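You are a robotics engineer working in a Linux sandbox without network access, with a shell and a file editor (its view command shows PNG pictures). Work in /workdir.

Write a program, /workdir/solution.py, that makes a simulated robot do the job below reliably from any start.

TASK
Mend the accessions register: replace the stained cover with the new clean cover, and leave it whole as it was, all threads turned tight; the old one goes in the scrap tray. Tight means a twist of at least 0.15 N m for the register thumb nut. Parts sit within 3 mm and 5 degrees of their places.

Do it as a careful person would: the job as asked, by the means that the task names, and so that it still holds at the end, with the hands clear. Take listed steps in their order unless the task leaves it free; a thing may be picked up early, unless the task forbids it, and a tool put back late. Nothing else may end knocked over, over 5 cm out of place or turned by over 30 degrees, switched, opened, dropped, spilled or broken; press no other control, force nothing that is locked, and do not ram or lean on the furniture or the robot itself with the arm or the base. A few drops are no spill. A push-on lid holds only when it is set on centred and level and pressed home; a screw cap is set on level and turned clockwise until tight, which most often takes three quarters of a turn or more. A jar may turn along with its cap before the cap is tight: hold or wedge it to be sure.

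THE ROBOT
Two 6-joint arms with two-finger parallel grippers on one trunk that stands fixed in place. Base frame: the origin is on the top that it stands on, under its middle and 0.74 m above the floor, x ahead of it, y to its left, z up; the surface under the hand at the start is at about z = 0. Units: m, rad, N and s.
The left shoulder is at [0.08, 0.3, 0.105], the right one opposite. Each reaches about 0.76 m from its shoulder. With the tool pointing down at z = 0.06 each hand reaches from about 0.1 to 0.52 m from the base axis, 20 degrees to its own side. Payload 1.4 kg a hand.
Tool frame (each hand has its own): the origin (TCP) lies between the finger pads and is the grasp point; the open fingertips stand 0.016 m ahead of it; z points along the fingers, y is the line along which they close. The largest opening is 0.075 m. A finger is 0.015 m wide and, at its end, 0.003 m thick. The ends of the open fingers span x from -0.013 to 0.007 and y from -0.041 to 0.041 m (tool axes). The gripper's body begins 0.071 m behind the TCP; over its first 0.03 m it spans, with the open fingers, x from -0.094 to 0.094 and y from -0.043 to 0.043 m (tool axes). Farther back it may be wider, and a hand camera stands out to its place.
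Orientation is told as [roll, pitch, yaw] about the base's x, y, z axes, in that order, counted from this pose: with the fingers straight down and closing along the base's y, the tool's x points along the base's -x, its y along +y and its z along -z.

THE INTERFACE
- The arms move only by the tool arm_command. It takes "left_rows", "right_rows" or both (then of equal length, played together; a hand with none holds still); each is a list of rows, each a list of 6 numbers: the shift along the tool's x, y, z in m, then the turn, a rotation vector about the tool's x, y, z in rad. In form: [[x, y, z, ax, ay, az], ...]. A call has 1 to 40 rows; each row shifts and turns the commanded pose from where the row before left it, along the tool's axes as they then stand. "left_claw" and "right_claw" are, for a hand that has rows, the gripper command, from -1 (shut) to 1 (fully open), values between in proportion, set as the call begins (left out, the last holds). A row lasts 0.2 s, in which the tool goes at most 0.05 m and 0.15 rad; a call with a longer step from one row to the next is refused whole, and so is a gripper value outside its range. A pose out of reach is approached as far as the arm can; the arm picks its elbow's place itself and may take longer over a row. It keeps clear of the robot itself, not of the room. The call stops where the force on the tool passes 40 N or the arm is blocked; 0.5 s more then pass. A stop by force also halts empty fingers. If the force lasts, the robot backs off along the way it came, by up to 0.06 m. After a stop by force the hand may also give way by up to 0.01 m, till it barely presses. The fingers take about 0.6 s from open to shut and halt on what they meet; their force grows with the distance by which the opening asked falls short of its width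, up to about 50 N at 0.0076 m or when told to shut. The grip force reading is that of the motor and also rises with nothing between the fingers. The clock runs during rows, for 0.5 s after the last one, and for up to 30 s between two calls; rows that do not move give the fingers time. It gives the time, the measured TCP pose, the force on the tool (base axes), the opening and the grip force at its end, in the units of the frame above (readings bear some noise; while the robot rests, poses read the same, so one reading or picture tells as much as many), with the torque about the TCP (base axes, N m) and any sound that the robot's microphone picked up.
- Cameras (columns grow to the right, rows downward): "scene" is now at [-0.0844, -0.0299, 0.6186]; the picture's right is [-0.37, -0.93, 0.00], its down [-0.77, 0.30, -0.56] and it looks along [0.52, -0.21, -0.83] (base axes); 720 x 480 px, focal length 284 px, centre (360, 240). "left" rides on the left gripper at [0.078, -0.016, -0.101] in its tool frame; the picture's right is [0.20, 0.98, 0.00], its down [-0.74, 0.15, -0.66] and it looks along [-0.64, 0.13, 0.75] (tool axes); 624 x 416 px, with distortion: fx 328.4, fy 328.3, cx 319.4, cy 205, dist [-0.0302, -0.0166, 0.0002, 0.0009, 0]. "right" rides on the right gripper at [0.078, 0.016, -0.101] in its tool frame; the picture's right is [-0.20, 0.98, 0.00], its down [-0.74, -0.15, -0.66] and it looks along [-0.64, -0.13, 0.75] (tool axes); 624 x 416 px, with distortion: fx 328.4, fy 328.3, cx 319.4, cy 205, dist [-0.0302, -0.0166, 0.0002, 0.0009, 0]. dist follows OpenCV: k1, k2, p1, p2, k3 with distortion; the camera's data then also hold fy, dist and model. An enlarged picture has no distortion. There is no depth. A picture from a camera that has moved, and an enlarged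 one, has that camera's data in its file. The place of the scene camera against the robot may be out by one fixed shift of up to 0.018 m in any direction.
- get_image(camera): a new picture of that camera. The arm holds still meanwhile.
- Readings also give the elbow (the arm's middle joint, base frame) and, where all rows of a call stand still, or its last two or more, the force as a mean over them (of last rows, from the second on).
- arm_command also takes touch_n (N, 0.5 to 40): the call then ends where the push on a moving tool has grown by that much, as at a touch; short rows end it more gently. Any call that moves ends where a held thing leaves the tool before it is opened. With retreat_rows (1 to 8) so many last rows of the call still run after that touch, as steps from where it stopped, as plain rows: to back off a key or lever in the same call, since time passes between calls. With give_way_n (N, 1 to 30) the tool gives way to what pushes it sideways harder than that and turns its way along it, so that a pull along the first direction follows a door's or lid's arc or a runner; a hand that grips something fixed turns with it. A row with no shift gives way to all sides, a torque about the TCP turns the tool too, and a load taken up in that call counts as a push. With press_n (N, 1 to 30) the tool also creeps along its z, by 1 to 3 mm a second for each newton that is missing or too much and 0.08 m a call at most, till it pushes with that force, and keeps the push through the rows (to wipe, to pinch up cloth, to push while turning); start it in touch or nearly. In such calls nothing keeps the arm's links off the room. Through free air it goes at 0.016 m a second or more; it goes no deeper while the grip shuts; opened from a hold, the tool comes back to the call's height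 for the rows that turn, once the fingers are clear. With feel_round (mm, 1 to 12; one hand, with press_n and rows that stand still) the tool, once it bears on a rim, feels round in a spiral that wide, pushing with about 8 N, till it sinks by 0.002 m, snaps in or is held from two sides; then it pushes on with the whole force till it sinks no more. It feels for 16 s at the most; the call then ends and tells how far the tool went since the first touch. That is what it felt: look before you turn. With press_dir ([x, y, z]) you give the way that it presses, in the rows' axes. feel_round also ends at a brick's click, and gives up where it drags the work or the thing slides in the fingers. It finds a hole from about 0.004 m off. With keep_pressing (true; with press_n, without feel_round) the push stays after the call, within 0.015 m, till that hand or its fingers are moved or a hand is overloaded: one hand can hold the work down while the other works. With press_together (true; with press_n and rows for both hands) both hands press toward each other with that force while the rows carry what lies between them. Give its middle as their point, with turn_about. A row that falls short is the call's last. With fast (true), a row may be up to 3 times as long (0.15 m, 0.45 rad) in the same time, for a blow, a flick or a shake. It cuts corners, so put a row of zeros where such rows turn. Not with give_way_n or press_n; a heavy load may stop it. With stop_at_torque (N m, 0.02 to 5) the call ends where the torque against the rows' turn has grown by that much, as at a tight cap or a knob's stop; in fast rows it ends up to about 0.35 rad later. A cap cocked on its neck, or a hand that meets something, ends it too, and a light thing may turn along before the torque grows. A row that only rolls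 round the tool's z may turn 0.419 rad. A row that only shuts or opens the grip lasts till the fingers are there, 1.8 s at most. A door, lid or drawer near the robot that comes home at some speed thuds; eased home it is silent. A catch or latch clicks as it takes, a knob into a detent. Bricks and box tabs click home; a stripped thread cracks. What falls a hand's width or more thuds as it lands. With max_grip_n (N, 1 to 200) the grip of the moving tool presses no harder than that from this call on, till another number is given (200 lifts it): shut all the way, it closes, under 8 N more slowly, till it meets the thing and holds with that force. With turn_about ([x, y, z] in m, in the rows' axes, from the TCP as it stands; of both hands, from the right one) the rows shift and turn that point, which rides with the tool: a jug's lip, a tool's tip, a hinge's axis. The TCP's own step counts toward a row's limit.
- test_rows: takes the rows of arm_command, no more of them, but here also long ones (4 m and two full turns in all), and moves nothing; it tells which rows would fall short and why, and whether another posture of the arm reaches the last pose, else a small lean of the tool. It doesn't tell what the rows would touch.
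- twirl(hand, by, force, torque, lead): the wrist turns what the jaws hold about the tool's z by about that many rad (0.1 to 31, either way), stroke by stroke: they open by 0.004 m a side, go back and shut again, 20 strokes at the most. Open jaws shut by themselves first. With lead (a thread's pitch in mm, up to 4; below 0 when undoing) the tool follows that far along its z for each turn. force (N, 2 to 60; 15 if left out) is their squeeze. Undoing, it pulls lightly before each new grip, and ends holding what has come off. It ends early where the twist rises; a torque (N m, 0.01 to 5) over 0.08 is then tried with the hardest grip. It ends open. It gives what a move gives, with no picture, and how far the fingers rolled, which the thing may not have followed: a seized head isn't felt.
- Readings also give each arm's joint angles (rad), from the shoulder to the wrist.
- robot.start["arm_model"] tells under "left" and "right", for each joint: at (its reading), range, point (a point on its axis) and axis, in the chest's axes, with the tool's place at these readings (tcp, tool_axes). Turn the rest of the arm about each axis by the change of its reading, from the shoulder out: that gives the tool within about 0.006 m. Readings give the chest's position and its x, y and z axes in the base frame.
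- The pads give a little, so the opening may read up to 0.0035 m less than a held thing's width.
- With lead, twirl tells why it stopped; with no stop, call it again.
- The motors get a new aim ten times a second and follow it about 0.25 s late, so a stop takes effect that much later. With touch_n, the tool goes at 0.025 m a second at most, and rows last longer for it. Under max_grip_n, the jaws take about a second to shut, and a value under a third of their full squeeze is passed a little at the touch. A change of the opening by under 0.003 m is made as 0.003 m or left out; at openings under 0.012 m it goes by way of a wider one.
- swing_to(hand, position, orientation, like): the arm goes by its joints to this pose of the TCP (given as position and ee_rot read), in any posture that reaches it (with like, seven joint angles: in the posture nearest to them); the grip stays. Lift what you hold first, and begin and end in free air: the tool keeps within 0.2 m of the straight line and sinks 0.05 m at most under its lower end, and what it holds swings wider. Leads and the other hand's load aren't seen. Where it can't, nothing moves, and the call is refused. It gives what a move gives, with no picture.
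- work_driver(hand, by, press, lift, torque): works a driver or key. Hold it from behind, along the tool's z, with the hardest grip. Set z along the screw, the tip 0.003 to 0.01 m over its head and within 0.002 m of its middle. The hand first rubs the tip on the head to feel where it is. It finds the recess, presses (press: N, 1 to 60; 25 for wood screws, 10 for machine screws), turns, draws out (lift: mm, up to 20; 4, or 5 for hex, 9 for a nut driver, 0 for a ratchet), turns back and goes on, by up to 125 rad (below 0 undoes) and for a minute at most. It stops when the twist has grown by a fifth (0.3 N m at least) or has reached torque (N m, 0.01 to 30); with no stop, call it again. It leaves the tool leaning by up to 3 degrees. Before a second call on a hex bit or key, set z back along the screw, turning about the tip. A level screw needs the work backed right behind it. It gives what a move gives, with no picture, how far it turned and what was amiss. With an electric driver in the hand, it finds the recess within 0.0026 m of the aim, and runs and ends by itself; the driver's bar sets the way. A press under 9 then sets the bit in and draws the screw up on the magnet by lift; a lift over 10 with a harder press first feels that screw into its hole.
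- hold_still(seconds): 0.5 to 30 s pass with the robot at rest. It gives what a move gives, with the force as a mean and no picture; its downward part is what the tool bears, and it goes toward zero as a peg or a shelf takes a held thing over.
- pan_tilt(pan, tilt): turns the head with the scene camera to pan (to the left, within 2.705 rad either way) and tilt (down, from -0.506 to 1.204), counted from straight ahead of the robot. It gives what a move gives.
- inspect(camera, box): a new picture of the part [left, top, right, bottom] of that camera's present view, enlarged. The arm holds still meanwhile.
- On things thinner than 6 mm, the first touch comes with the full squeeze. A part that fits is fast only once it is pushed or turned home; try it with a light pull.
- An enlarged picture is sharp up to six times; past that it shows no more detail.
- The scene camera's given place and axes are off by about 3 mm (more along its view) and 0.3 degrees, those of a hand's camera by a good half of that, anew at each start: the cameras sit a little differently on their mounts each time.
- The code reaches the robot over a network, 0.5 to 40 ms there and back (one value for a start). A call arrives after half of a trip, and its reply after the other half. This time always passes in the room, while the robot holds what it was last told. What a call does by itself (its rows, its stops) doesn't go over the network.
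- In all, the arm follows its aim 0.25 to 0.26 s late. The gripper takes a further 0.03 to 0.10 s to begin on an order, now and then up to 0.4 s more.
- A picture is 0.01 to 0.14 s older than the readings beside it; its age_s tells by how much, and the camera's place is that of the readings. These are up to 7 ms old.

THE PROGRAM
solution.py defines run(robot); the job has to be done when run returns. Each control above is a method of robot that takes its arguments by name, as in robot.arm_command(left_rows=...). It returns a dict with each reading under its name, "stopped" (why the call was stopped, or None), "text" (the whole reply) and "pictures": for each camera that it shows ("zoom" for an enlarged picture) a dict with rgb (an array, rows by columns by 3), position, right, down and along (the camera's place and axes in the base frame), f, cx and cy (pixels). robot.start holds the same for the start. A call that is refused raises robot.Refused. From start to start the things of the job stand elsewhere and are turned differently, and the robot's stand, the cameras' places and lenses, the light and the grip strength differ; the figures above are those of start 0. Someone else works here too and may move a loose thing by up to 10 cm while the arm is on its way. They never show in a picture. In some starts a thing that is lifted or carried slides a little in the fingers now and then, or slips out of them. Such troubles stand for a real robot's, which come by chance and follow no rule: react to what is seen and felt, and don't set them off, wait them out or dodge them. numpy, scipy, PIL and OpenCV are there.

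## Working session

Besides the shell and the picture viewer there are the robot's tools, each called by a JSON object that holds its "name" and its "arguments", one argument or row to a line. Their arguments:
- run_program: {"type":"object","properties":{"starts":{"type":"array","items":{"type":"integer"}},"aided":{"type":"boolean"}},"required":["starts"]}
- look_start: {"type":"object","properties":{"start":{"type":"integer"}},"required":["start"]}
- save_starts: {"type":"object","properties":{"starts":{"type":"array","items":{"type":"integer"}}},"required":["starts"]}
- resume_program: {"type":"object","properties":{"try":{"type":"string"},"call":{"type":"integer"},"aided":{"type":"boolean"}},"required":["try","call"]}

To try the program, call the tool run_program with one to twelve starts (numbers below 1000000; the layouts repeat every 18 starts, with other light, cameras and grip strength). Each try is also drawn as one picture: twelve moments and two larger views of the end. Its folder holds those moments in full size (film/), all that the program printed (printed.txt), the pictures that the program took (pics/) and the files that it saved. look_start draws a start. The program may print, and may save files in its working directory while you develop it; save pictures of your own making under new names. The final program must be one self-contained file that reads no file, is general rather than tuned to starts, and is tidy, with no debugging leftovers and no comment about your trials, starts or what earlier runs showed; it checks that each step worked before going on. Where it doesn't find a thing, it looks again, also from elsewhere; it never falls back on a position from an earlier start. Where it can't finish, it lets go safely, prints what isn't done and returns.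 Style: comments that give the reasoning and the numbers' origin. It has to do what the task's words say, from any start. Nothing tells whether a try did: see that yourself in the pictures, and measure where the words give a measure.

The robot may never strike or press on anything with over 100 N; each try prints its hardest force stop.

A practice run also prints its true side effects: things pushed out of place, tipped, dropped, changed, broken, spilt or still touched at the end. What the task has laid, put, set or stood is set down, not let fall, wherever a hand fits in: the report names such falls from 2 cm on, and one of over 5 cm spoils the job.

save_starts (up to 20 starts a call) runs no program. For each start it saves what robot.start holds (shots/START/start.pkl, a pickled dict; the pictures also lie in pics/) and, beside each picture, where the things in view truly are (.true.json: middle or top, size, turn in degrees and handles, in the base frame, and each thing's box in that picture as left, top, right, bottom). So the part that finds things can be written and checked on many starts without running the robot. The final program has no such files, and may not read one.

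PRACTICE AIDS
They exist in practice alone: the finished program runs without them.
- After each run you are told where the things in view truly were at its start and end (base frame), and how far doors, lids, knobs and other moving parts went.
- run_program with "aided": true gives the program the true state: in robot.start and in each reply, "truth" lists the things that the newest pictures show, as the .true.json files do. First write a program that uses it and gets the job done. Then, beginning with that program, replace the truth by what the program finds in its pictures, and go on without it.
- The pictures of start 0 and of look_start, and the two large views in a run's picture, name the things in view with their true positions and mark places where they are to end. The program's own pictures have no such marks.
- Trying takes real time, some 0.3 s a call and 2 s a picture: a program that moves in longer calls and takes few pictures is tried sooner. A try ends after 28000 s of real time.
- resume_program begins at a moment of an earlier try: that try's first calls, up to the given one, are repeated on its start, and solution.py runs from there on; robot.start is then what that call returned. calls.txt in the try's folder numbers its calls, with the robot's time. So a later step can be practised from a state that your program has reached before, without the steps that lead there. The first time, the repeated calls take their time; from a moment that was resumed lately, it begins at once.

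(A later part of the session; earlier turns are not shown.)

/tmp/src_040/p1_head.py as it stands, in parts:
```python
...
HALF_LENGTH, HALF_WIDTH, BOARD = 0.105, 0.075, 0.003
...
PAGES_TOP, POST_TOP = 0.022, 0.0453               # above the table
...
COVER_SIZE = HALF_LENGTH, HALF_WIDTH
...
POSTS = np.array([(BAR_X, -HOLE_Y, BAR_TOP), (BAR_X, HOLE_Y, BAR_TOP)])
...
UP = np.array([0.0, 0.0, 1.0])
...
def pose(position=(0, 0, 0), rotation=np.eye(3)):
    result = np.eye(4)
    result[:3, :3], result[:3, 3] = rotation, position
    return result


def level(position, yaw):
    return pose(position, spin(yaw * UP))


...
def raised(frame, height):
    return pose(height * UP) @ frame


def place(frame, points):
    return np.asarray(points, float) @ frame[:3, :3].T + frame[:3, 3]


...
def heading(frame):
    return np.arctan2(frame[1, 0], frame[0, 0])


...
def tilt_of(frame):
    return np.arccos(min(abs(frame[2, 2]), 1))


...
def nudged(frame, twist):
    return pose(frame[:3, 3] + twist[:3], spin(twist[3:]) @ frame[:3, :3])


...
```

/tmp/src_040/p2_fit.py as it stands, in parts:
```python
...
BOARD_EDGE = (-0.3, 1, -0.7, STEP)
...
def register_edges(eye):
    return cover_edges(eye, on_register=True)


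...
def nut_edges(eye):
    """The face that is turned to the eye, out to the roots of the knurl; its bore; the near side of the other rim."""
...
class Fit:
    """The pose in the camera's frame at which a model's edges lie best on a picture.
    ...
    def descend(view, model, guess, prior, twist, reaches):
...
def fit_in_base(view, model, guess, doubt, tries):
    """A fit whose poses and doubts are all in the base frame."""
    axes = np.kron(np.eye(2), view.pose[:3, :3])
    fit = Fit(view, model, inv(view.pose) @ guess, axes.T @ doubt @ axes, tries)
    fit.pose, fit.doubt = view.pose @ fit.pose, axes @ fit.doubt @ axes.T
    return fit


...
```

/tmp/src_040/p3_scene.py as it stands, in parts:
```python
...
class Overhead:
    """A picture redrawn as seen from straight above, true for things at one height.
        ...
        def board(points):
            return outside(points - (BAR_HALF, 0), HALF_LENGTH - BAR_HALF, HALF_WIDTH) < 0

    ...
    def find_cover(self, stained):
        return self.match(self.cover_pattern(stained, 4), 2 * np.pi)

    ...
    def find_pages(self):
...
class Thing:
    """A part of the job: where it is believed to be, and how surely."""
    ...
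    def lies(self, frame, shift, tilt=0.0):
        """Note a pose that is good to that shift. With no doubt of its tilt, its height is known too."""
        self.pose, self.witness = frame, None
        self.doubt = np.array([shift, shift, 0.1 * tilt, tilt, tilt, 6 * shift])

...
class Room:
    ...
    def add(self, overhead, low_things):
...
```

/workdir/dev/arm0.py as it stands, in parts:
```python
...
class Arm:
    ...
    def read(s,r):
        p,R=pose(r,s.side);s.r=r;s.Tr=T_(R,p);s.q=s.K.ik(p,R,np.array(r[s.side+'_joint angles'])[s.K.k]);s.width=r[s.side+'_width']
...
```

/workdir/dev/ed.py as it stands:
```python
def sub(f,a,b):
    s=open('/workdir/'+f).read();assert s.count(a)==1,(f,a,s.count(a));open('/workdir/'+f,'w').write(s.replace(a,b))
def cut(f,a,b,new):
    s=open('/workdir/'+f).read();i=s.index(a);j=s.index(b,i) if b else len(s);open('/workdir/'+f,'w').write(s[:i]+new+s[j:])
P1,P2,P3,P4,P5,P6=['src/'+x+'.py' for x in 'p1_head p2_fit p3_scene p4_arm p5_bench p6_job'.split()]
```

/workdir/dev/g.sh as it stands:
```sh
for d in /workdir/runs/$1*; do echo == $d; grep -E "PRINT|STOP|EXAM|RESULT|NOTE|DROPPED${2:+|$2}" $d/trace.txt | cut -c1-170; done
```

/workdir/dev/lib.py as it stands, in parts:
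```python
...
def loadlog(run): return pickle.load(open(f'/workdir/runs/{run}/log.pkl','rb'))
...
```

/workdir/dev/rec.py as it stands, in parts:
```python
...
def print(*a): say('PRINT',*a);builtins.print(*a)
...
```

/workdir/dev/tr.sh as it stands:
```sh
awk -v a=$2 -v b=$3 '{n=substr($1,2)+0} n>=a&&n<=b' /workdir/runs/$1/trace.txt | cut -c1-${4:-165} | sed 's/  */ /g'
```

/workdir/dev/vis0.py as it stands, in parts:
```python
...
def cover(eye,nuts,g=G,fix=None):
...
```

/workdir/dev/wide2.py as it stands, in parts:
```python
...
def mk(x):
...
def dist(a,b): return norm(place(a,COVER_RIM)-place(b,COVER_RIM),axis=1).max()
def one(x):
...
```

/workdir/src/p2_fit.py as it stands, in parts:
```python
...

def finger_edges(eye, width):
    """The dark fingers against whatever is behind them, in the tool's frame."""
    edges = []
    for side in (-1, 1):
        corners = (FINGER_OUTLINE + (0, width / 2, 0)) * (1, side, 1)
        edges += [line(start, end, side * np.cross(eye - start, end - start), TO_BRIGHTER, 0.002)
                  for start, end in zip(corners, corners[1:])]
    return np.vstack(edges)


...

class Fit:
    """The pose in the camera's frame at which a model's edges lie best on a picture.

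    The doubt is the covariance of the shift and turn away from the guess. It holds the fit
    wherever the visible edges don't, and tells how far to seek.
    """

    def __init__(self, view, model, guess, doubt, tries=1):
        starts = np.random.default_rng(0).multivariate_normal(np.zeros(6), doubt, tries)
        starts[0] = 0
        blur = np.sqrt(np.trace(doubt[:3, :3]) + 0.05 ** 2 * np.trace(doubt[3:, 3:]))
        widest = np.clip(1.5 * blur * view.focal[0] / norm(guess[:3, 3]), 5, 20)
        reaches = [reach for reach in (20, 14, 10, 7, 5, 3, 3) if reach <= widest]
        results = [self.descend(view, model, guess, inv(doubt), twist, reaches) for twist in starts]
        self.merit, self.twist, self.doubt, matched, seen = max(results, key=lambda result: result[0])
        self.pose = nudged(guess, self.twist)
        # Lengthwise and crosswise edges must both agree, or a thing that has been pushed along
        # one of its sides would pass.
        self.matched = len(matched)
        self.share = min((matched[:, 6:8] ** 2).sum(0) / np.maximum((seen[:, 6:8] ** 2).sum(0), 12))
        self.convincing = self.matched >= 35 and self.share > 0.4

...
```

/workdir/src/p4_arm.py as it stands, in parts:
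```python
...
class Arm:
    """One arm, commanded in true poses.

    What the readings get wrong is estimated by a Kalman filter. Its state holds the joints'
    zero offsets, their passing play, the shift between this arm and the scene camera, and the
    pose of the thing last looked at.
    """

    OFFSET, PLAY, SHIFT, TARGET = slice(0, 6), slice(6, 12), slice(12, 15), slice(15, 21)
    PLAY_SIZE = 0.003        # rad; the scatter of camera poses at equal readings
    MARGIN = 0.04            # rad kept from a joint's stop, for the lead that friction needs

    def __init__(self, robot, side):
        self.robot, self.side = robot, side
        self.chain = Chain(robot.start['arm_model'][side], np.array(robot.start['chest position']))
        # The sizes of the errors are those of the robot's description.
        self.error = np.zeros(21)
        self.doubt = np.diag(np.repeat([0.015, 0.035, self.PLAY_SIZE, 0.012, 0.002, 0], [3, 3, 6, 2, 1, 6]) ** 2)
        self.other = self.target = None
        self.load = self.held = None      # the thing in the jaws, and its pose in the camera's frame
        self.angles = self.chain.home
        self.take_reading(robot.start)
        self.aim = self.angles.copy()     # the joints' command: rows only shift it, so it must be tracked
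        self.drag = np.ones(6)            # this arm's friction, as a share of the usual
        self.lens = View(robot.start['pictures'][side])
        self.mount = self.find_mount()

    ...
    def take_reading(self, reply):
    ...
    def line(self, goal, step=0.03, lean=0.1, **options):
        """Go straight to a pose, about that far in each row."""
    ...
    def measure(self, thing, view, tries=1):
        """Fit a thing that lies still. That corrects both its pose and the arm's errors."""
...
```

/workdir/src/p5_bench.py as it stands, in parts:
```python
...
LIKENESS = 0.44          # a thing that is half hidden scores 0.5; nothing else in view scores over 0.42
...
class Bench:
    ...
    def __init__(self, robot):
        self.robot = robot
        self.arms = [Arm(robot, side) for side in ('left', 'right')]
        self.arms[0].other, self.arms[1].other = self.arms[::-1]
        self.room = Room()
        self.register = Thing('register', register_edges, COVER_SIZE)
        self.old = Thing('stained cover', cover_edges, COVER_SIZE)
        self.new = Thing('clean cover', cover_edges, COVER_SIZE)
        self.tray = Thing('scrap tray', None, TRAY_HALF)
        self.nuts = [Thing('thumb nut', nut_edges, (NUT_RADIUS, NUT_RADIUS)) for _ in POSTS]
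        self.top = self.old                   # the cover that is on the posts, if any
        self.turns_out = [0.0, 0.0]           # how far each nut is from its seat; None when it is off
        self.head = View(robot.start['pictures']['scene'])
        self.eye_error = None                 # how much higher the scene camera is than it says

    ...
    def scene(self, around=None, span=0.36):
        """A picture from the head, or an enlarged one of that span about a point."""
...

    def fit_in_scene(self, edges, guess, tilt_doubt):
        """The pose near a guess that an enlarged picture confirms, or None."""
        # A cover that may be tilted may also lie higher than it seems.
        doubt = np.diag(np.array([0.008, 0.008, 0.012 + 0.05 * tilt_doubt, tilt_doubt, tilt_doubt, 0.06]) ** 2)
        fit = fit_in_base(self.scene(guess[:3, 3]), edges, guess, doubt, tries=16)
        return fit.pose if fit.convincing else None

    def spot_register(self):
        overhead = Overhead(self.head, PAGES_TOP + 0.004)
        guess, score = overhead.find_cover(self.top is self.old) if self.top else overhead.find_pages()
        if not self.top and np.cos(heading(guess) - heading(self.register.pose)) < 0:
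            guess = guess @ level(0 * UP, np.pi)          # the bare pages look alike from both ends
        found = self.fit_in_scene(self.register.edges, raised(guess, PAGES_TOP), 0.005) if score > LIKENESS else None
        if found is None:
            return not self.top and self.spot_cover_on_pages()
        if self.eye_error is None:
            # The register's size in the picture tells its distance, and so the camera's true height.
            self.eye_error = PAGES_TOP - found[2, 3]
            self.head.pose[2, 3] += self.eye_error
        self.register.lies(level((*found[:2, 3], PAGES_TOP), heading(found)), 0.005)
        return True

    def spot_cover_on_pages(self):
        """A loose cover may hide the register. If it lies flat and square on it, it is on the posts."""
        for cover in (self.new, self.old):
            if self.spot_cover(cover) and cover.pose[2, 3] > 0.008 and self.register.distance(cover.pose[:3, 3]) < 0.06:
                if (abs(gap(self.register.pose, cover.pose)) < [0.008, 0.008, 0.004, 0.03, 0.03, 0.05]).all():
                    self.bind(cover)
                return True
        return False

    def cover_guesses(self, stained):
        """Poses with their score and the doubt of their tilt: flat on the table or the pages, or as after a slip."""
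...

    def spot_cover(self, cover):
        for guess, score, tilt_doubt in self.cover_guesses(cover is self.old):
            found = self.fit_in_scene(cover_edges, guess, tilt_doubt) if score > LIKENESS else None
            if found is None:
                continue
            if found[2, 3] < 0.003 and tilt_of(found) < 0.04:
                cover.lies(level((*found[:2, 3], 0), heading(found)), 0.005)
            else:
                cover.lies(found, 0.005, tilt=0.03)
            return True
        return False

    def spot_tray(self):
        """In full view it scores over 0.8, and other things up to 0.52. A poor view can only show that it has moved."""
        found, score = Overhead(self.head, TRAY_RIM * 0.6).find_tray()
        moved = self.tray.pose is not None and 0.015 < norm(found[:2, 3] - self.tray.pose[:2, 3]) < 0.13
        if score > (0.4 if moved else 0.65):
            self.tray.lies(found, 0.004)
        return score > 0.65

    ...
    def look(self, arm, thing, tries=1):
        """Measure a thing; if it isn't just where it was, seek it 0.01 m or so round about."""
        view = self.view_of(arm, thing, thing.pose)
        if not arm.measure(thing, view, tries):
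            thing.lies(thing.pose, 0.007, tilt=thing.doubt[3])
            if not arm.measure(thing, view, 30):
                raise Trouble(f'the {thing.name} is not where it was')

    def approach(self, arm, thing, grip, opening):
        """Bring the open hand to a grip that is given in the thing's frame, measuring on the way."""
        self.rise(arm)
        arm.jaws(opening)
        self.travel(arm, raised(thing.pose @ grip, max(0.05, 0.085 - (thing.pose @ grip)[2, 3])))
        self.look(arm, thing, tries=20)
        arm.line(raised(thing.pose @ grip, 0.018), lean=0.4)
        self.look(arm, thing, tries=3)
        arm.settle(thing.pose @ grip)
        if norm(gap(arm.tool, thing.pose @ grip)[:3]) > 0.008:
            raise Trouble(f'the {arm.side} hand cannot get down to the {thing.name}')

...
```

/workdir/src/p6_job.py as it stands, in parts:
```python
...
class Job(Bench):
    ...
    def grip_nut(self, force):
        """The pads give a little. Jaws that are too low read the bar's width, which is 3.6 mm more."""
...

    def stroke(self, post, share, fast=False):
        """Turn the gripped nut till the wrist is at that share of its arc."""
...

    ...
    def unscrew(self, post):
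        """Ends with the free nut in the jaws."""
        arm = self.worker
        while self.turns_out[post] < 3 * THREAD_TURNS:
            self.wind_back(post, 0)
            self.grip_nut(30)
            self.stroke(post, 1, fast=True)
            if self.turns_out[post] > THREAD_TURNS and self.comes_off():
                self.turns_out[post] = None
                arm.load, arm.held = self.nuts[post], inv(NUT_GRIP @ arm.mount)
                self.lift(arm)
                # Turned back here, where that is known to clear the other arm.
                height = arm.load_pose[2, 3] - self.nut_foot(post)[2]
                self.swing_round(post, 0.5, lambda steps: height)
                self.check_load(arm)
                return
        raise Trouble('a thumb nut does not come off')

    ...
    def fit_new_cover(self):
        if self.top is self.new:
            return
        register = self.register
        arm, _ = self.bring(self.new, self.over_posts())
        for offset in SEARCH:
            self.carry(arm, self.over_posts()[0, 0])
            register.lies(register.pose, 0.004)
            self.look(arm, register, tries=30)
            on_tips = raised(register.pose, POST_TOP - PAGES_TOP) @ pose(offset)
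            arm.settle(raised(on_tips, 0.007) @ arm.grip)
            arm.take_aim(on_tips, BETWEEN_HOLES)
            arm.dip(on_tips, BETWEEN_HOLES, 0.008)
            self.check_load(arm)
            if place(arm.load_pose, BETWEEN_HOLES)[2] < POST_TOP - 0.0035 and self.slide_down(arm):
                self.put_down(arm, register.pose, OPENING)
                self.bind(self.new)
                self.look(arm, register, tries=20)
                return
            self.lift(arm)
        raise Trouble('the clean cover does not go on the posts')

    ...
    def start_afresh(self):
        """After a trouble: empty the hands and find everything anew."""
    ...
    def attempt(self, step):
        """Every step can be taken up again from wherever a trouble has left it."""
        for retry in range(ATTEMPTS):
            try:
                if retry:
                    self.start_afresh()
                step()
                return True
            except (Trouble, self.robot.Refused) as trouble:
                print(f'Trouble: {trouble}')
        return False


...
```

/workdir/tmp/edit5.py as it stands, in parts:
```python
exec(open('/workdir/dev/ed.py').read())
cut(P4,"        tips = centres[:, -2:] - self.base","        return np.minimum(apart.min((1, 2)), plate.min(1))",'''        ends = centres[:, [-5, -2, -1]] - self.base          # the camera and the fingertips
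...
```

View /workdir/tmp/m.png

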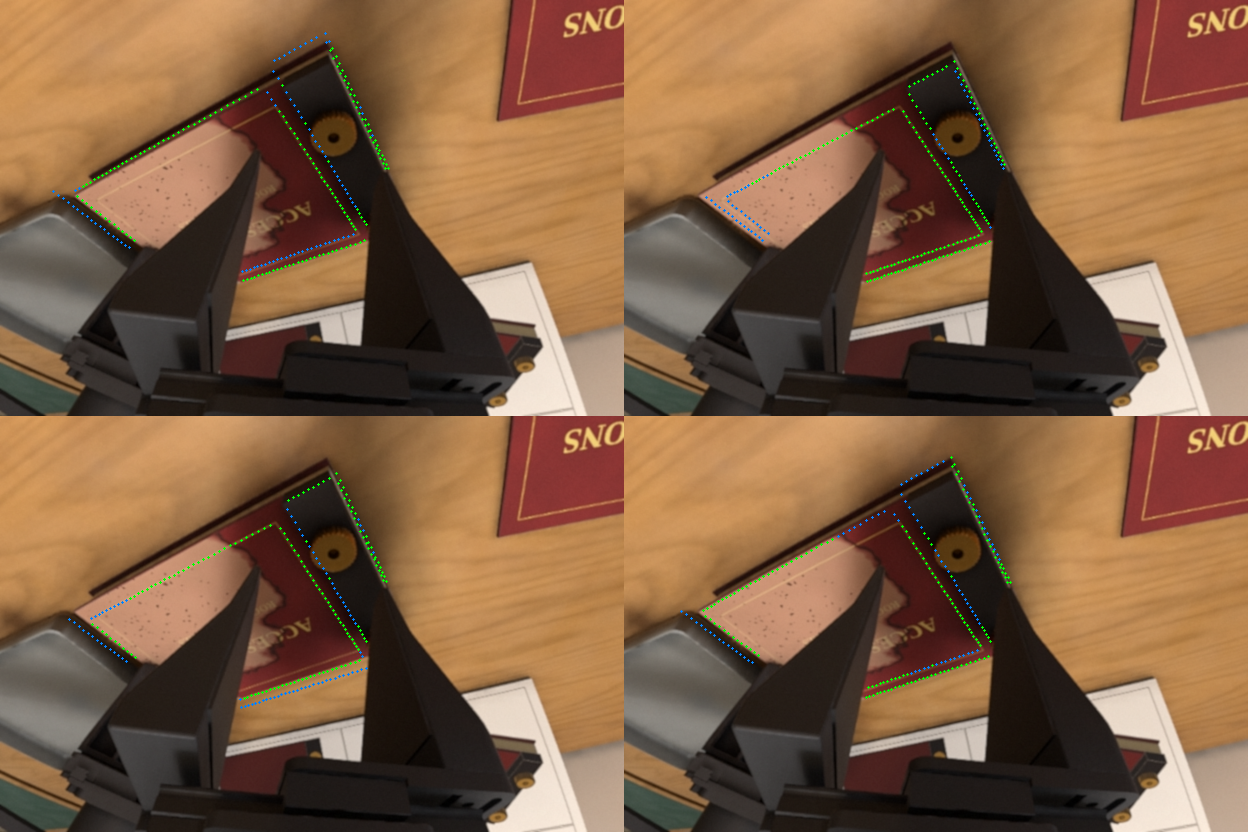

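```bash
cd /workdir && cat > dev/wide3.py <<'E'
exec(open('/workdir/dev/wide2.py').read().split('def one')[0])
def whole_edges(eye):
    edges=[register_edges(eye)]
    for axis,half,other in ((0,HALF_LENGTH,HALF_WIDTH),(1,HALF_WIDTH,HALF_LENGTH)):
        if abs(eye[axis])>half:
            out=np.sign(eye[axis])*np.eye(3)[axis];mid=half*out-PAGES_TOP*UP;al=other*np.cross(UP,out)
            edges.append(line(mid-al,mid+al,out,BOARD_EDGE))
    for foot in POSTS:
        e=nut_edges(eye-foot)[::2].copy();e[:,:3]+=foot;edges.append(e)
    return np.vstack(edges)
S=[x for x in R if x['model']=='register_edges' and np.sqrt(x['doubt'][0,0])>.009 and x['n']<45]
def optima(v,m,x,n,scale=1.2):
    starts=np.random.default_rng(1).multivariate_normal(np.zeros(6),x['doubt']*scale,n)
    res=[Fit.descend(v,m,x['guess'],inv(x['doubt']),t,[20,14,10,7,5,3,3]) for t in starts]
    res.sort(key=lambda r:-r[0]);seen=[]
    for r in res:
        p=nudged(x['guess'],r[1])
        for s in seen:
            if dist(s[0],p)<.005: s[1]+=1;break
        else: seen.append([p,1,r])
    return seen
def one(x):
    v=mk(x);out=f"{x['run']} {x['n']:3} "
    for m in (register_edges,whole_edges):
        s=optima(v,m,x,80);out+=' | best %3.0f (%2d) d%4.1f next %3.0f (%2d)'%(s[0][2][0],s[0][1],dist(s[0][0],x['ref'])*1e3,s[1][2][0],s[1][1])
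    return out
if __name__=='__main__':
    seen=set();T=[]
    for x in S:
        k=(x['run'][4:],round(x['guess'][0,3],2),round(x['guess'][1,3],2))
        if k not in seen: seen.add(k);T.append(x)
    with Pool(2) as p:
        for l in p.imap(one,T): print(l,flush=True)
E
time OMP_NUM_THREADS=1 OPENBLAS_NUM_THREADS=1 python dev/wide3.py
```

```text
035_start108  11  | best 165 (12) d 0.0 next 133 ( 4) | best 218 (14) d 0.2 next 137 ( 8)
035_start108  19  | best 148 (26) d 0.0 next 110 ( 1) | best 211 (19) d 1.0 next 153 ( 1)
035_start109  11  | best 208 ( 7) d 0.0 next 142 ( 3) | best 262 ( 3) d 0.1 next 159 ( 6)
035_start109  19  | best 162 ( 9) d 0.0 next 135 (18) | best 250 (22) d 1.3 next 171 ( 5)
035_start111  11  | best 151 ( 4) d 0.0 next 127 ( 5) | best 192 ( 4) d 0.2 next 139 ( 3)
035_start111  19  | best 140 (21) d 0.0 next 125 ( 7) | best 245 (16) d 0.5 next 176 ( 7)
035_start112  11  | best 190 (26) d 0.0 next 141 ( 3) | best 225 (22) d 0.1 next 159 ( 3)
035_start112  19  | best 178 (38) d 0.0 next 152 ( 1) | best 242 (23) d 0.5 next 192 ( 3)
035_start118  30  | best 123 (11) d 0.0 next 111 ( 2) | best 164 (11) d 1.2 next 121 ( 5)
035_start24  11  | best 236 (13) d 0.0 next 168 ( 1) | best 327 (13) d 0.1 next 222 ( 8)
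035_start24  19  | best 157 ( 7) d 0.0 next 135 (13) | best 264 (14) d 0.6 next 182 ( 1)
036_start110  11  | best 184 (18) d 0.0 next 129 ( 3) | best 218 (16) d 0.1 next 153 ( 1)
036_start110  19  | best 186 (32) d 0.0 next 141 ( 2) | best 294 (19) d 0.5 next 192 ( 1)
036_start113  11  | best 174 (24) d 0.0 next 128 ( 1) | best 209 (20) d 0.1 next 139 ( 2)
036_start113  19  | best 129 ( 7) d 0.0 next 109 ( 1) | best 184 ( 8) d 4.8 next 120 (13)
036_start115  11  | best 168 ( 8) d 0.0 next 130 ( 1) | best 198 ( 4) d 0.1 next 148 ( 1)
036_start115  19  | best 190 (25) d 0.0 next 151 ( 6) | best 270 (26) d 0.2 next 195 (11)
036_start119  11  | best 169 ( 8) d 0.0 next 125 ( 2) | best 215 ( 6) d 1.2 next 142 ( 2)
036_start119  19  | best 176 (12) d 0.0 next 148 (11) | best 288 (22) d 0.4 next 198 ( 1)
036_start120  21  | best 145 (18) d 0.0 next 123 ( 7) | best 184 (16) d 1.7 next 142 ( 6)
036_start121  31  | best 241 (15) d 0.0 next 163 ( 1) | best 323 (13) d 0.1 next 207 ( 1)
036_start122  11  | best 154 (10) d 0.0 next 131 ( 5) | best 203 ( 7) d 0.3 next 156 ( 4)
036_start122  19  | best 189 (30) d 0.0 next 142 ( 9) | best 275 (28) d 1.0 next 186 ( 9)
036_start123  11  | best 194 (25) d 0.0 next 145 ( 2) | best 227 (16) d 0.0 next 161 ( 2)
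036_start123  19  | best 197 (16) d 0.0 next 134 ( 2) | best 280 (22) d 0.2 next 185 ( 4)
036_start124  11  | best 201 (19) d 0.0 next 134 ( 3) | best 256 (17) d 0.2 next 170 ( 1)
036_start124  19  | best 189 (26) d 0.0 next 135 ( 8) | best 272 (19) d 1.0 next 193 ( 5)
036_start125  28  | best 193 (15) d 0.0 next 136 ( 9) | best 279 (10) d 0.3 next 227 ( 2)
039_start0   9  | best 200 (23) d 0.1 next 155 ( 8) | best 249 (19) d 0.4 next 170 ( 1)
039_start0  17  | best 131 (22) d 0.0 next 104 ( 1) | best 191 (17) d 0.2 next 123 ( 1)
039_start14   9  | best 192 (12) d 0.0 next 145 ( 5) | best 260 (12) d 0.4 next 189 ( 6)
039_start14  17  | best 174 (12) d 0.0 next 135 ( 8) | best 250 (25) d 2.2 next 185 ( 5)
039_start2   9  | best 187 (18) d 0.0 next 136 ( 6) | best 248 ( 9) d 0.3 next 173 ( 1)
039_start2  17  | best 178 (10) d 0.0 next 120 ( 5) | best 281 (23) d 1.9 next 199 ( 1)
039_start9   9  | best 190 ( 3) d 0.0 next 130 ( 1) | best 247 ( 3) d 0.6 next 150 ( 1)
039_start9  18  | best 169 (22) d 0.0 next 147 ( 1) | best 260 (11) d 0.8 next 203 ( 7)
040_start1  11  | best 190 ( 4) d 0.0 next 127 ( 2) | best 259 ( 5) d 0.1 next 160 ( 2)
040_start1  19  | best 171 (11) d 0.1 next 139 (24) | best 266 (22) d 0.9 next 180 ( 3)
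040_start13  31  | best 245 ( 9) d 0.0 next 165 ( 9) | best 346 ( 6) d 0.2 next 269 ( 3)
040_start6  11  | best 214 (21) d 0.0 next 142 ( 1) | best 293 (20) d 0.1 next 158 ( 9)
040_start6  19  | best 143 (29) d 0.0 next 108 ( 1) | best 232 (19) d 1.1 next 153 ( 1)
041_start11  11  | best 202 ( 5) d 0.0 next 153 ( 1) | best 241 ( 3) d 0.3 next 172 ( 6)
041_start11  19  | best 148 (29) d 0.0 next 146 ( 1) | best 217 ( 8) d24.2 next 157 ( 4)
041_start124  11  | best 204 (20) d 0.0 next 140 ( 1) | best 261 (17) d 0.3 next 173 ( 1)
041_start13  31  | best 243 ( 9) d 0.0 next 165 ( 7) | best 349 ( 5) d 0.2 next 270 ( 3)
041_start17  26  | best 187 (13) d 0.0 next 134 ( 2) | best 279 ( 8) d 0.6 next 227 ( 3)
041_start3  11  | best 164 (10) d 0.0 next 135 ( 6) | best 196 (10) d 0.2 next 145 ( 5)
041_start3  20  | best 147 (26) d 0.0 next 127 ( 9) | best 250 (22) d 0.3 next 174 ( 8)
041_start4  11  | best 196 (21) d 0.0 next 135 ( 1) | best 239 (16) d 0.1 next 174 ( 1)
041_start4  19  | best 174 (10) d 0.0 next 132 (11) | best 262 (16) d 1.7 next 168 ( 1)
041_start7  11  | best 192 (18) d 0.0 next 142 ( 1) | best 226 (14) d 0.1 next 144 ( 4)
041_start7  20  | best 199 (14) d 0.0 next 155 ( 4) | best 305 (31) d 0.2 next 198 ( 2)
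real	2m46.413s
user	4m50.069s
sys	0m0.793s
```

```bash
cd /workdir && cat > dev/wide4.py <<'E'
exec(open('/workdir/dev/wide3.py').read().split('def one')[0])
FULL=[20,14,10,7,5,3,3]
def search(v,m,guess,doubt,ref,mode,seed,N=60):
    rng=np.random.default_rng(seed);best=None;P=inv(doubt)
    for i in range(N):
        step=rng.multivariate_normal(np.zeros(6),doubt);reach=FULL
        if i==0: st=0*step
        elif mode=='ind' or i%2 : st=step
        elif mode=='hop.5': st=best[1]+.5*step
        elif mode=='hop.3s': st=best[1]+.3*step;reach=FULL[2:]
        elif mode=='hop.5s': st=best[1]+.5*step;reach=FULL[1:]
        r=Fit.descend(v,m,guess,P,st,reach)
        if best is None or r[0]>best[0]: best=r
        if dist(nudged(guess,best[1]),ref)<.004: return i+1
    return 99
MODES=['ind','hop.5','hop.3s','hop.5s']
def one(x):
    v=mk(x);m=whole_edges if x['model']=='register_edges' else globals()[x['model']]
    ref=Fit(v,m,x['ref'],x['doubt']*(1 if x['run']=='041_start11' else .01),100 if x['run']=='041_start11' else 3).pose
    out=[]
    for k in range(3):
        t=np.random.default_rng([k,x['n']]).multivariate_normal(np.zeros(6),x['doubt']);g=nudged(ref,-t)
        out.append([search(v,m,g,x['doubt'],ref,mode,k) for mode in MODES])
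    return out
if __name__=='__main__':
    seen=set();T=[]
    for x in S+[x for x in R if x['model']=='cover_edges' and x['refshare']>.8 and x['n']<45]:
        k=(x['run'][4:],round(x['guess'][0,3],2),round(x['guess'][1,3],2))
        if k not in seen: seen.add(k);T.append(x)
    with Pool(2) as p: O=np.array(p.map(one,T,1)).reshape(-1,len(MODES))
    print(len(O))
    for j,mode in enumerate(MODES): print(mode,'mean',O[:,j].mean().round(1),'miss after 10/20/40/60',[(O[:,j]>n).sum() for n in (10,20,40,60)])
E
time OMP_NUM_THREADS=1 OPENBLAS_NUM_THREADS=1 python dev/wide4.py
```

```text
Traceback (most recent call last):
  File "/workdir/dev/wide4.py", line 1, in <module>
    exec(open('/workdir/dev/wide3.py').read().split('def one')[0])
    ~~~~^^^^^^^^^^^^^^^^^^^^^^^^^^^^^^^^^^^^^^^^^^^^^^^^^^^^^^^^^^
  File "<string>", line 1
    exec(open('/workdir/dev/wide2.py').read().split('
                                                    ^
SyntaxError: unterminated string literal (detected at line 1)

real	0m0.127s
user	0m0.047s
sys	0m0.009s
```

```bash
cd /workdir && sed -i "1s/.*/exec(open('\/workdir\/dev\/wide3.py').read().split('\\\\ndef one')[0])/" dev/wide4.py && head -1 dev/wide4.py && time OMP_NUM_THREADS=1 OPENBLAS_NUM_THREADS=1 python dev/wide4.py
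```

```text
exec(open('/workdir/dev/wide3.py').read().split('\ndef one')[0])
201
ind mean 19.3 miss after 10/20/40/60 [np.int64(71), np.int64(43), np.int64(32), np.int64(24)]
hop.5 mean 11.1 miss after 10/20/40/60 [np.int64(57), np.int64(22), np.int64(12), np.int64(8)]
hop.3s mean 14.8 miss after 10/20/40/60 [np.int64(67), np.int64(45), np.int64(17), np.int64(14)]
hop.5s mean 13.3 miss after 10/20/40/60 [np.int64(67), np.int64(33), np.int64(16), np.int64(11)]
real	3m39.284s
user	6m4.609s
sys	0m0.385s
```

```bash
cd /workdir && python - <<'E'
s=open('dev/wide4.py').read()
a=s.index('def search');b=s.index('def one(x)')
s=s[:a]+'''def search(v,m,guess,doubt,ref,mode,seed,N=120):
    rng=np.random.default_rng(seed);best=None;P=inv(doubt);period,scale,reach=mode
    for i in range(N):
        step=rng.multivariate_normal(np.zeros(6),doubt)
        if i==0: st=0*step
        elif i%period==1: st=step
        else: st=best[1]+scale*step
        r=Fit.descend(v,m,guess,P,st,reach)
        if best is None or r[0]>best[0]: best=r
        if dist(nudged(guess,best[1]),ref.pose)<.004 or len(best[3])>.95*ref.matched: return i+1
    return 199
MODES=[(2,.5,FULL),(4,.5,FULL),(3,.8,FULL),(2,.5,[30]+FULL)]
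'''+s[b:].replace(",100 if x['run']=='041_start11' else 3).pose",",100 if x['run']=='041_start11' else 3)").replace("nudged(ref,-t)","nudged(ref.pose,-t)").replace('(10,20,40,60)','(10,20,40,60,90,120)').replace("[(O[:,j]>n).sum()","[int((O[:,j]>n).sum())")
open('dev/wide4.py','w').write(s)
E
time OMP_NUM_THREADS=1 OPENBLAS_NUM_THREADS=1 python dev/wide4.py
```

```text
201
(2, 0.5, [20, 14, 10, 7, 5, 3, 3]) mean 8.9 miss after 10/20/40/60 [54, 18, 6, 2, 1, 1]
(4, 0.5, [20, 14, 10, 7, 5, 3, 3]) mean 8.4 miss after 10/20/40/60 [56, 15, 6, 4, 1, 0]
(3, 0.8, [20, 14, 10, 7, 5, 3, 3]) mean 8.0 miss after 10/20/40/60 [51, 18, 5, 1, 0, 0]
(2, 0.5, [30, 20, 14, 10, 7, 5, 3, 3]) mean 6.8 miss after 10/20/40/60 [38, 17, 7, 2, 1, 0]
real	2m43.909s
user	4m37.592s
sys	0m0.452s
```

```bash
cd /workdir && cat > /tmp/e.py <<'E'
exec(open('/workdir/dev/ed.py').read())
cut(P2,'''        starts = np.random.default_rng(0).multivariate_normal''','''        self.pose = nudged(guess, self.twist)''','''        blur = np.sqrt(np.trace(doubt[:3, :3]) + 0.05 ** 2 * np.trace(doubt[3:, 3:]))
        widest = np.clip(1.5 * blur * view.focal[0] / norm(guess[:3, 3]), 5, 20)
        reaches = [reach for reach in (20, 14, 10, 7, 5, 3, 3) if reach <= widest]
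        best = self.descend(view, model, guess, inv(doubt), np.zeros(6), reaches)
        # A false fit mostly lies next to the true one, so two starts in three are near the best so far.
        for index, step in enumerate(np.random.default_rng(0).multivariate_normal(np.zeros(6), doubt, tries - 1)):
            start = best[1] + 0.8 * step if index % 3 else step
            best = max(best, self.descend(view, model, guess, inv(doubt), start, reaches), key=lambda fit: fit[0])
        self.merit, self.twist, self.doubt, matched, seen = best
''')
sub(P2,'''def finger_edges(eye, width):''','''def untouched_edges(eye):
    """The register with its nuts and the foot of its lower board. Without them, its pages can pass for a gold line."""
    edges = [register_edges(eye)]
    for outward, half, length in zip(np.eye(2, 3) * np.sign(eye), COVER_SIZE, COVER_SIZE[::-1]):
        if eye @ outward > half:
            middle, along = half * outward - PAGES_TOP * UP, length * np.cross(UP, outward)
            edges.append(line(middle - along, middle + along, outward, BOARD_EDGE))
    edges += [nut_edges(eye - foot)[::2] + np.pad(foot, (0, 10)) for foot in POSTS]
    return np.vstack(edges)


def finger_edges(eye, width):''')
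sub(P2,'''class Fit:
''','''THOROUGH = 90            # starts of a fit; so many find the best one from anywhere within an arm's first errors


class Fit:
''')
sub(P5,"Thing('register', register_edges, COVER_SIZE)","Thing('register', untouched_edges, COVER_SIZE)")
sub(P6,'''            self.grip_nut(30)
            self.stroke(post, 1, fast=True)
''','''            self.grip_nut(30)
            self.register.edges = register_edges
            self.stroke(post, 1, fast=True)
''')
import re
for p in (P5,P6):
    s=open(p).read();s=s.replace('tries=20','tries=THOROUGH').replace('tries=30','tries=THOROUGH').replace('arm.measure(thing, view, 30)','arm.measure(thing, view, THOROUGH)');open(p,'w').write(s)
sub(P5,'guess, doubt, tries=16)','guess, doubt, tries=30)')
sub(P4,'''    MARGIN = 0.04 ''','''    # The sizes of the errors are those of the robot's description.
    FIRST_DOUBT = np.diag(np.repeat([0.015, 0.035, PLAY_SIZE, 0.012, 0.002, 0], [3, 3, 6, 2, 1, 6]) ** 2)
    MARGIN = 0.04 ''')
sub(P4,'''        # The sizes of the errors are those of the robot's description.
        self.error = np.zeros(21)
        self.doubt = np.diag(np.repeat([0.015, 0.035, self.PLAY_SIZE, 0.012, 0.002, 0], [3, 3, 6, 2, 1, 6]) ** 2)
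''','''        self.error, self.doubt = np.zeros(21), self.FIRST_DOUBT
''')
sub(P6,'''                if retry:
                    self.start_afresh()
''','''                if retry:
                    self.start_afresh()
                if retry == 3:                # by now a false calibration is as likely as bad luck
                    for arm in self.arms:
                        arm.doubt = arm.doubt + Arm.FIRST_DOUBT / 2
''')
E
python /tmp/e.py; grep -n THOROUGH src/*.py | wc -l; bash dev/g.sh 041_start13 'SURVEY|=====' | tail -22 | head -12;  bash dev/g.sh 041_start7 'SURVEY|=====' | tail -22 | head -12; ls runs/041_start13/pics | tail -5
```

```text
9
[238 512] SURVEY stain est [203 -85  23] -137 t5 true [211 -78  21] -137.0 t6; clean est [419 378   7] -171 t0 true [421 383   7] -171.0 t0;
[243 518] SURVEY stain est [203 -85  23] -137 t5 true [211 -78  21] -137.0 t6; clean est [419 378   7] -171 t0 true [421 383   7] -171.0 t0;
[268 557] SURVEY stain est [178 -98  12] -134 t0 true [185 -91  11] -135.0 t0; clean est [419 378   7] -171 t0 true [421 383   7] -171.0 t0;
[269 562] ===== fit_new_cover
[293 608] DROPPED clean cover 2 7
[293 608] PRINT Trouble: the clean cover has slipped or was stopped on its way
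[295 612] STOP stopped in row 14 (left hand): the force on the tool changed by as much as was asked; the commanded pose now l
[305 624] SURVEY stain est [178 -98  12] -134 t0 true [185 -91  11] -135.0 t0; clean est [396 120  17] -145 t3 true [375 119  41] -144.0 t7;
[308 636] PRINT Trouble: the clean cover is not where it was
[314 645] SURVEY stain est [178 -98  12] -134 t0 true [185 -91  11] -135.0 t0; clean est [396 119  17] -145 t3 true [375 119  41] -144.0 t7;
[317 657] PRINT Trouble: the clean cover is not where it was
[323 666] SURVEY stain est [178 -98  12] -134 t0 true [185 -91  11] -135.0 t0; clean est [396 120  17] -145 t3 true [375 119  41] -144.0 t7;
[176 391] SURVEY stain est [368 -61  30] -92 t0 true [369 -70  30] -92.0 t1; clean est [326 277   7] -173 t0 true [326 267   7] -173.0 t0;
[181 397] SURVEY stain est [368 -61  30] -92 t0 true [369 -70  30] -92.0 t1; clean est [326 277   7] -173 t0 true [326 267   7] -173.0 t0;
[208 440] SURVEY stain est [ 343 -289   11] -90 t0 true [ 344 -296   11] -90.0 t0; clean est [326 277   7] -173 t0 true [326 267   7] -173.0 t0;
[209 446] ===== fit_new_cover
[221 467] DROPPED clean cover 17 24
[221 467] PRINT Trouble: the clean cover has slipped or was stopped on its way
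[223 471] STOP stopped in row 14 (left hand): the force on the tool changed by as much as was asked; the commanded pose now l
[245 513] SURVEY stain est [ 343 -287   10] -90 t0 true [ 344 -296   11] -90.0 t0; clean est [357  30   9] -111 t4 true [332  11  42] -110.0 t7;
[245 513] PRINT Trouble: the register cannot be found
[263 555] SURVEY stain est [ 343 -287   10] -90 t0 true [ 344 -296   11] -90.0 t0; clean est [357  30   9] -111 t4 true [332  11  42] -110.0 t7;
[263 555] PRINT Trouble: the register cannot be found
[281 597] SURVEY stain est [ 343 -287   10] -90 t0 true [ 344 -296   11] -90.0 t0; clean est [357  30   9] -111 t4 true [332  11  42] -110.0 t7;
401_zoom.png
402_zoom.json
402_zoom.png
405_left.json
405_left.png
```

```bash
cd /workdir && bash dev/tr.sh 041_start13 293 309 | grep -v " mv "; bash dev/tr.sh 041_start7 221 245 | grep -v " mv "; cp runs/041_start7/f2{31,32,33,45}.jpg tmp/ 2>/dev/null; ls runs/041_start7 | grep -E "f2[2-4]" | tr '\n' ' ';  ls runs/041_start13 | grep -E "f(29|30)" | tr '\n' ' '
```

```text
[293 608] DROPPED clean cover 2 7
[293 608] PRINT Trouble: the clean cover has slipped or was stopped on its way
[293 608] > start_afresh
[293 608] > set_down left
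[294 608] fit cover_edges FAIL 79 0.230 [ -2.3 -10.1 5.2] [-2.6 -3.9 -2.8]
[295 612] STOP stopped in row 14 (left hand): the force on the tool changed by as much as was asked; the commanded pose now l
[299 617] > release
[299 617] > survey 
[303 624] fit cover_edges OK 230 0.440 [ 14.2 6.4 -15.7] [ 3.8 -0.5 0.5]
[304 624] fit cover_edges OK 349 0.810 [ 2.3 -1. -5.7] [-0. -0.4 -0.7]
[305 624] fit cover_edges OK 231 0.440 [ 14.2 6.3 -15.5] [ 3.8 -0.6 0.5]
[305 624] SURVEY stain est [178 -98 12] -134 t0 true [185 -91 11] -135.0 t0; clean est [396 120 17] -145 t3 true [375 119 41] -144.0 t7;
[305 624] > draw_near clean cover
[305 624] > pick_cover left clean cover 
[305 624] > approach left clean cover 0.052
[308 636] fit cover_edges FAIL 44 0.120 [4.9 5.9 2.9] [-1.3 1.1 1.6]
[308 636] fit cover_edges FAIL 71 0.130 [ 3.2 14.2 10.6] [-2. 2.1 1.5]
[308 636] PRINT Trouble: the clean cover is not where it was
[308 636] > start_afresh
[308 636] > release
[308 636] > survey 
[221 467] DROPPED clean cover 17 24
[221 467] PRINT Trouble: the clean cover has slipped or was stopped on its way
[221 467] > start_afresh
[221 467] > set_down left
[222 467] fit cover_edges FAIL 131 0.330 [ -2.2 -10.3 11.9] [ 2.9 -2.6 -2.3]
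[223 471] STOP stopped in row 14 (left hand): the force on the tool changed by as much as was asked; the commanded pose now l
[228 478] > release
[228 478] > survey 
[232 484] fit cover_edges OK 277 0.500 [ 5.2 4.2 -3.4] [ 3.2 -2.8 1.5]
[233 484] fit cover_edges OK 343 0.770 [-2.5 -0.8 -3.6] [-0.5 0.4 0.2]
[238 497] fit cover_edges OK 283 0.510 [ 2.9 4.2 -2.9] [ 4.1 -2.1 1. ]
[239 497] fit cover_edges OK 300 0.720 [-0.7 -2.4 -3.2] [-0.5 0.4 0.2]
[244 513] fit cover_edges OK 275 0.490 [ 7.5 2.5 -3.6] [ 2.1 -3.1 1.9]
[245 513] fit cover_edges OK 349 0.800 [-0. -0.4 -3.4] [-0.4 0.5 0.2]
[245 513] SURVEY stain est [ 343 -287 10] -90 t0 true [ 344 -296 11] -90.0 t0; clean est [357 30 9] -111 t4 true [332 11 42] -110.0 t7;
[245 513] PRINT Trouble: the register cannot be found
[245 513] > start_afresh
[245 513] > release
[245 513] > survey 
f222.jpg f232.jpg f233.jpg f238.jpg f239.jpg f244.jpg f245.jpg f290.jpg f294.jpg f303.jpg f304.jpg f305.jpg f308.jpg 
```

```bash
cd /workdir && python - <<'E'
import cv2,numpy as np
ims=[cv2.resize(cv2.imread(f'runs/{r}/f{n}.jpg'),(624,416)) for r,n in (('041_start13',303),('041_start13',308),('041_start7',232),('041_start7',244))]
cv2.imwrite('tmp/m.png',np.vstack([np.hstack(ims[:2]),np.hstack(ims[2:])]))
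E
```

```text
(no output)
```

View /workdir/tmp/m.png

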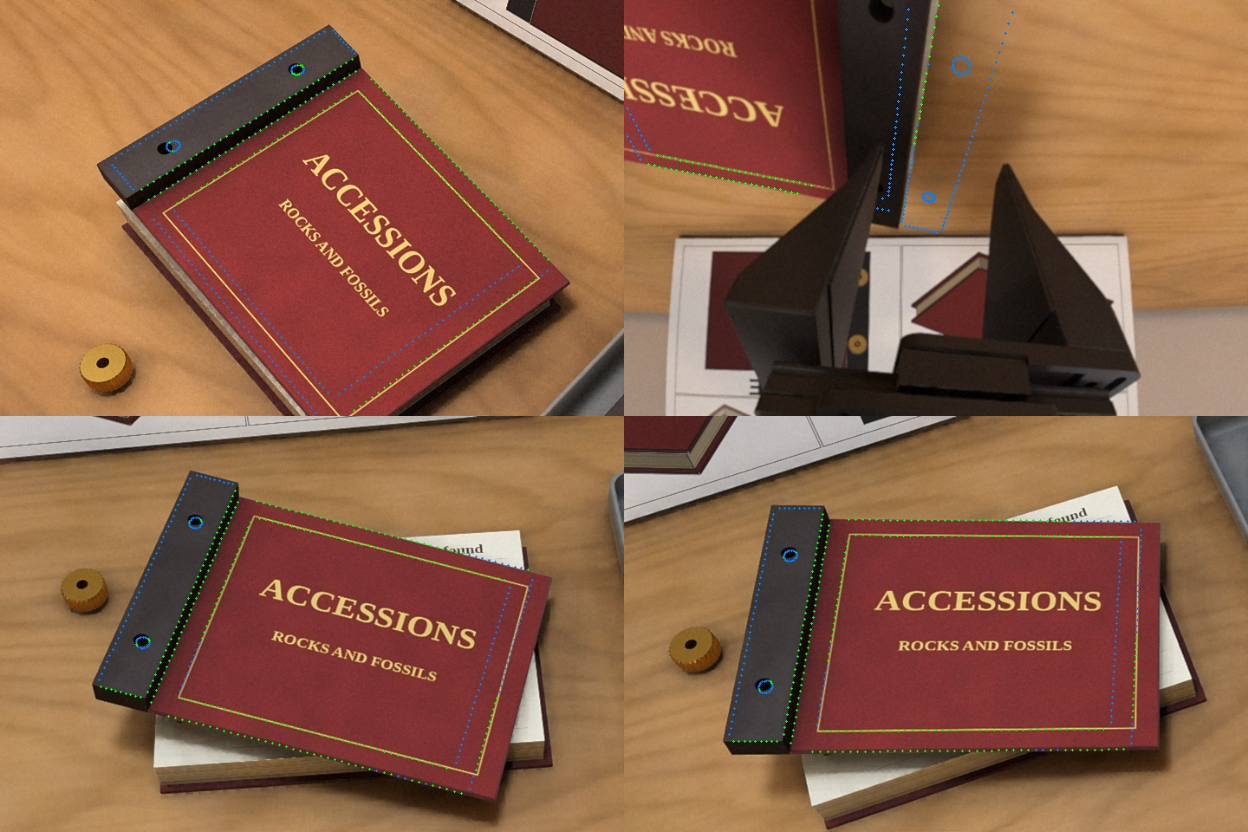

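```bash
cd /workdir && cat > /tmp/e.py <<'E'
exec(open('/workdir/dev/ed.py').read())
cut(P5,'    def fit_in_scene(','    def spot_cover_on_pages(','''    def fit_in_scene(self, edges, guess, tilt_doubt):
        """Fit an enlarged picture near a guess. Its distance is less sure than its direction, the more so if tilted."""
        sight = guess[:3, 3] - self.head.pose[:3, 3]
        sight *= (0.012 + 0.1 * tilt_doubt) / norm(sight)
        doubt = np.diag(np.array([0.008, 0.008, 0.008, tilt_doubt, tilt_doubt, 0.06]) ** 2)
        doubt[:3, :3] += np.outer(sight, sight)
        return fit_in_base(self.scene(guess[:3, 3]), edges, guess, doubt, tries=THOROUGH // 2)

    def spot_register(self):
        overhead = Overhead(self.head, PAGES_TOP + 0.004)
        guess, score = overhead.find_cover(self.top is self.old) if self.top else overhead.find_pages()
        if not self.top and np.cos(heading(guess) - heading(self.register.pose)) < 0:
            guess = guess @ level(0 * UP, np.pi)          # the bare pages look alike from both ends
        fit = score > LIKENESS and self.fit_in_scene(self.register.edges, raised(guess, PAGES_TOP), 0.005)
        if not (fit and fit.convincing):
            return not self.top and self.spot_cover_on_pages()
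        if self.eye_error is None:
            # The register's size in the picture tells its distance, and so the camera's true height.
            self.eye_error = PAGES_TOP - fit.pose[2, 3]
            self.head.pose[2, 3] += self.eye_error
        self.register.lies(level((*fit.pose[:2, 3], PAGES_TOP), heading(fit.pose)), 0.005)
        return True

''')
cut(P5,'    def spot_cover(self, cover):','    def spot_tray(','''    def spot_cover(self, cover):
        """Up to 0.55 of the outline can match at a false height, so only a far better fit ends the search early."""
        fits = []
        for guess, score, tilt_doubt in self.cover_guesses(cover is self.old):
            fit = score > LIKENESS and self.fit_in_scene(cover_edges, guess, tilt_doubt)
            if fit and fit.convincing:
                fits.append(fit)
                if fit.share > 0.7:
                    break
        if fits:
            found = max(fits, key=lambda fit: fit.merit).pose
            if found[2, 3] < 0.003 and tilt_of(found) < 0.04:
                cover.lies(level((*found[:2, 3], 0), heading(found)), 0.005)
            else:
                cover.lies(found, 0.005, tilt=0.03)
        return bool(fits)

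''')
E
python /tmp/e.py; cat > dev/surv.py <<'E'
exec(open('/workdir/dev/lib.py').read())
from multiprocessing import Pool
def one(run):
    D=loadlog(run);L=D['log'];out=[]
    class Rb:
        start=D['start'];at=0
        def get_image(s,camera): return L[s.at]['r']
        def inspect(s,camera,box):
            Z=[];k=s.at+1
            while k<len(L) and L[k]['name']=='inspect': Z.append(L[k]);k+=1
            c=lambda b:np.add(b[:2],b[2:])/2
            if not Z: raise KeyError
            z=min(Z,key=lambda z:norm(c(z['kw']['box'])-c(box)))
            if norm(c(z['kw']['box'])-c(box))>30: raise KeyError
            return z['r']
    rb=Rb();j=Job(rb);last={};T0=None
    for i,e in enumerate(L):
        if not(e['name']=='get_image' and e['kw']['camera']=='scene' and L[i-1]['name']=='pan_tilt'): continue
        rb.at=i
        for a in j.arms: a.take_reading(L[i-1]['r'])
        j.scene();T={t['name']:t for t in e['r'].get('truth',[]) if 'centre' in t}
        if T0 is None:
            assert j.spot_register();j.spot_cover(j.new);j.spot_tray();j.room.add(Overhead(j.head,0),[j.register,j.new,j.tray])
            T0=j.register.pose[:2,3]-T['accessions register']['centre'][:2];out.append(f'{run} shift {T0*1e3} eye {j.eye_error*1e3:.1f}')
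        for c in (j.old,j.new):
            t=T.get(c.name)
            if not t or last.get(c.name)==t['centre'] or (t['centre'][2]==.029 and t['tilt']==0 and norm(np.array(t['centre'][:2])-T['accessions register']['centre'][:2])<.003): continue
            last[c.name]=t['centre'];F=[];f0=j.fit_in_scene
            def f(*a): r=f0(*a);F.append((r.matched,round(r.share,2)));return r
            j.fit_in_scene=f
            try: ok=j.spot_cover(c)
            except KeyError: ok='nozoom'
            del j.fit_in_scene
            d=(place(c.pose,.007*UP)-t['centre']-[*T0,0])*1e3 if ok is True else 0*UP
            if ok is not True or norm(d)>4 or len(F)>1: out.append(f"  {e['n']} {c.name[:5]} {ok} d {d.round()} tilt {np.degrees(tilt_of(c.pose)) if ok is True else 0:.0f} true z{t['centre'][2]} t{t['tilt']} {[(m,float(s)) for m,s in F]}")
            else: out[0]+='.'
    return '\n'.join(out)
with Pool(2) as p:
    for l in p.imap(one,[r for r in sorted(os.listdir('/workdir/runs')) if r[:3] in sys.argv[1:]]): print(l,flush=True)
E
time OMP_NUM_THREADS=1 OPENBLAS_NUM_THREADS=1 python dev/surv.py 040 041
```

```text
040_start1 shift [-8.85   7.306] eye -2.6.....
040_start110 shift [9.895 5.563] eye -0.1.
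  390 stain nozoom d [0. 0. 0.] tilt 0 true z0.011 t0 []
040_start122 shift [-2.135 -9.037] eye 1.2.....
  164 clean nozoom d [0. 0. 0.] tilt 0 true z0.007 t0 []
  269 stain True d [-2. -0.  4.] tilt 1 true z0.029 t0 [(389, 0.87)]
040_start124 shift [  3.682 -12.253] eye 1.9..multiprocessing.pool.RemoteTraceback: 
"""
Traceback (most recent call last):
  File "/workdir/dev/surv.py", line 23, in one
    assert j.spot_register();j.spot_cover(j.new);j.spot_tray();j.room.add(Overhead(j.head,0),[j.register,j.new,j.tray])
                                                               ~~~~~~~~~~^^^^^^^^^^^^^^^^^^^^^^^^^^^^^^^^^^^^^^^^^^^^^^
  File "<string>", line 599, in add
  File "<string>", line 585, in distance
TypeError: 'NoneType' object is not subscriptable
"""

The above exception was the direct cause of the following exception:

Traceback (most recent call last):
  File "/workdir/dev/surv.py", line 39, in <module>
    for l in p.imap(one,[r for r in sorted(os.listdir('/workdir/runs')) if r[:3] in sys.argv[1:]]): print(l,flush=True)
             ~~~~~~^^^^^^^^^^^^^^^^^^^^^^^^^^^^^^^^^^^^^^^^^^^^^^^^^^^^^^^^^^^^^^^^^^^^^^^^^^^^^^^
TypeError: 'NoneType' object is not subscriptable

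real	0m44.925s
user	1m10.267s
sys	0m1.392s
```

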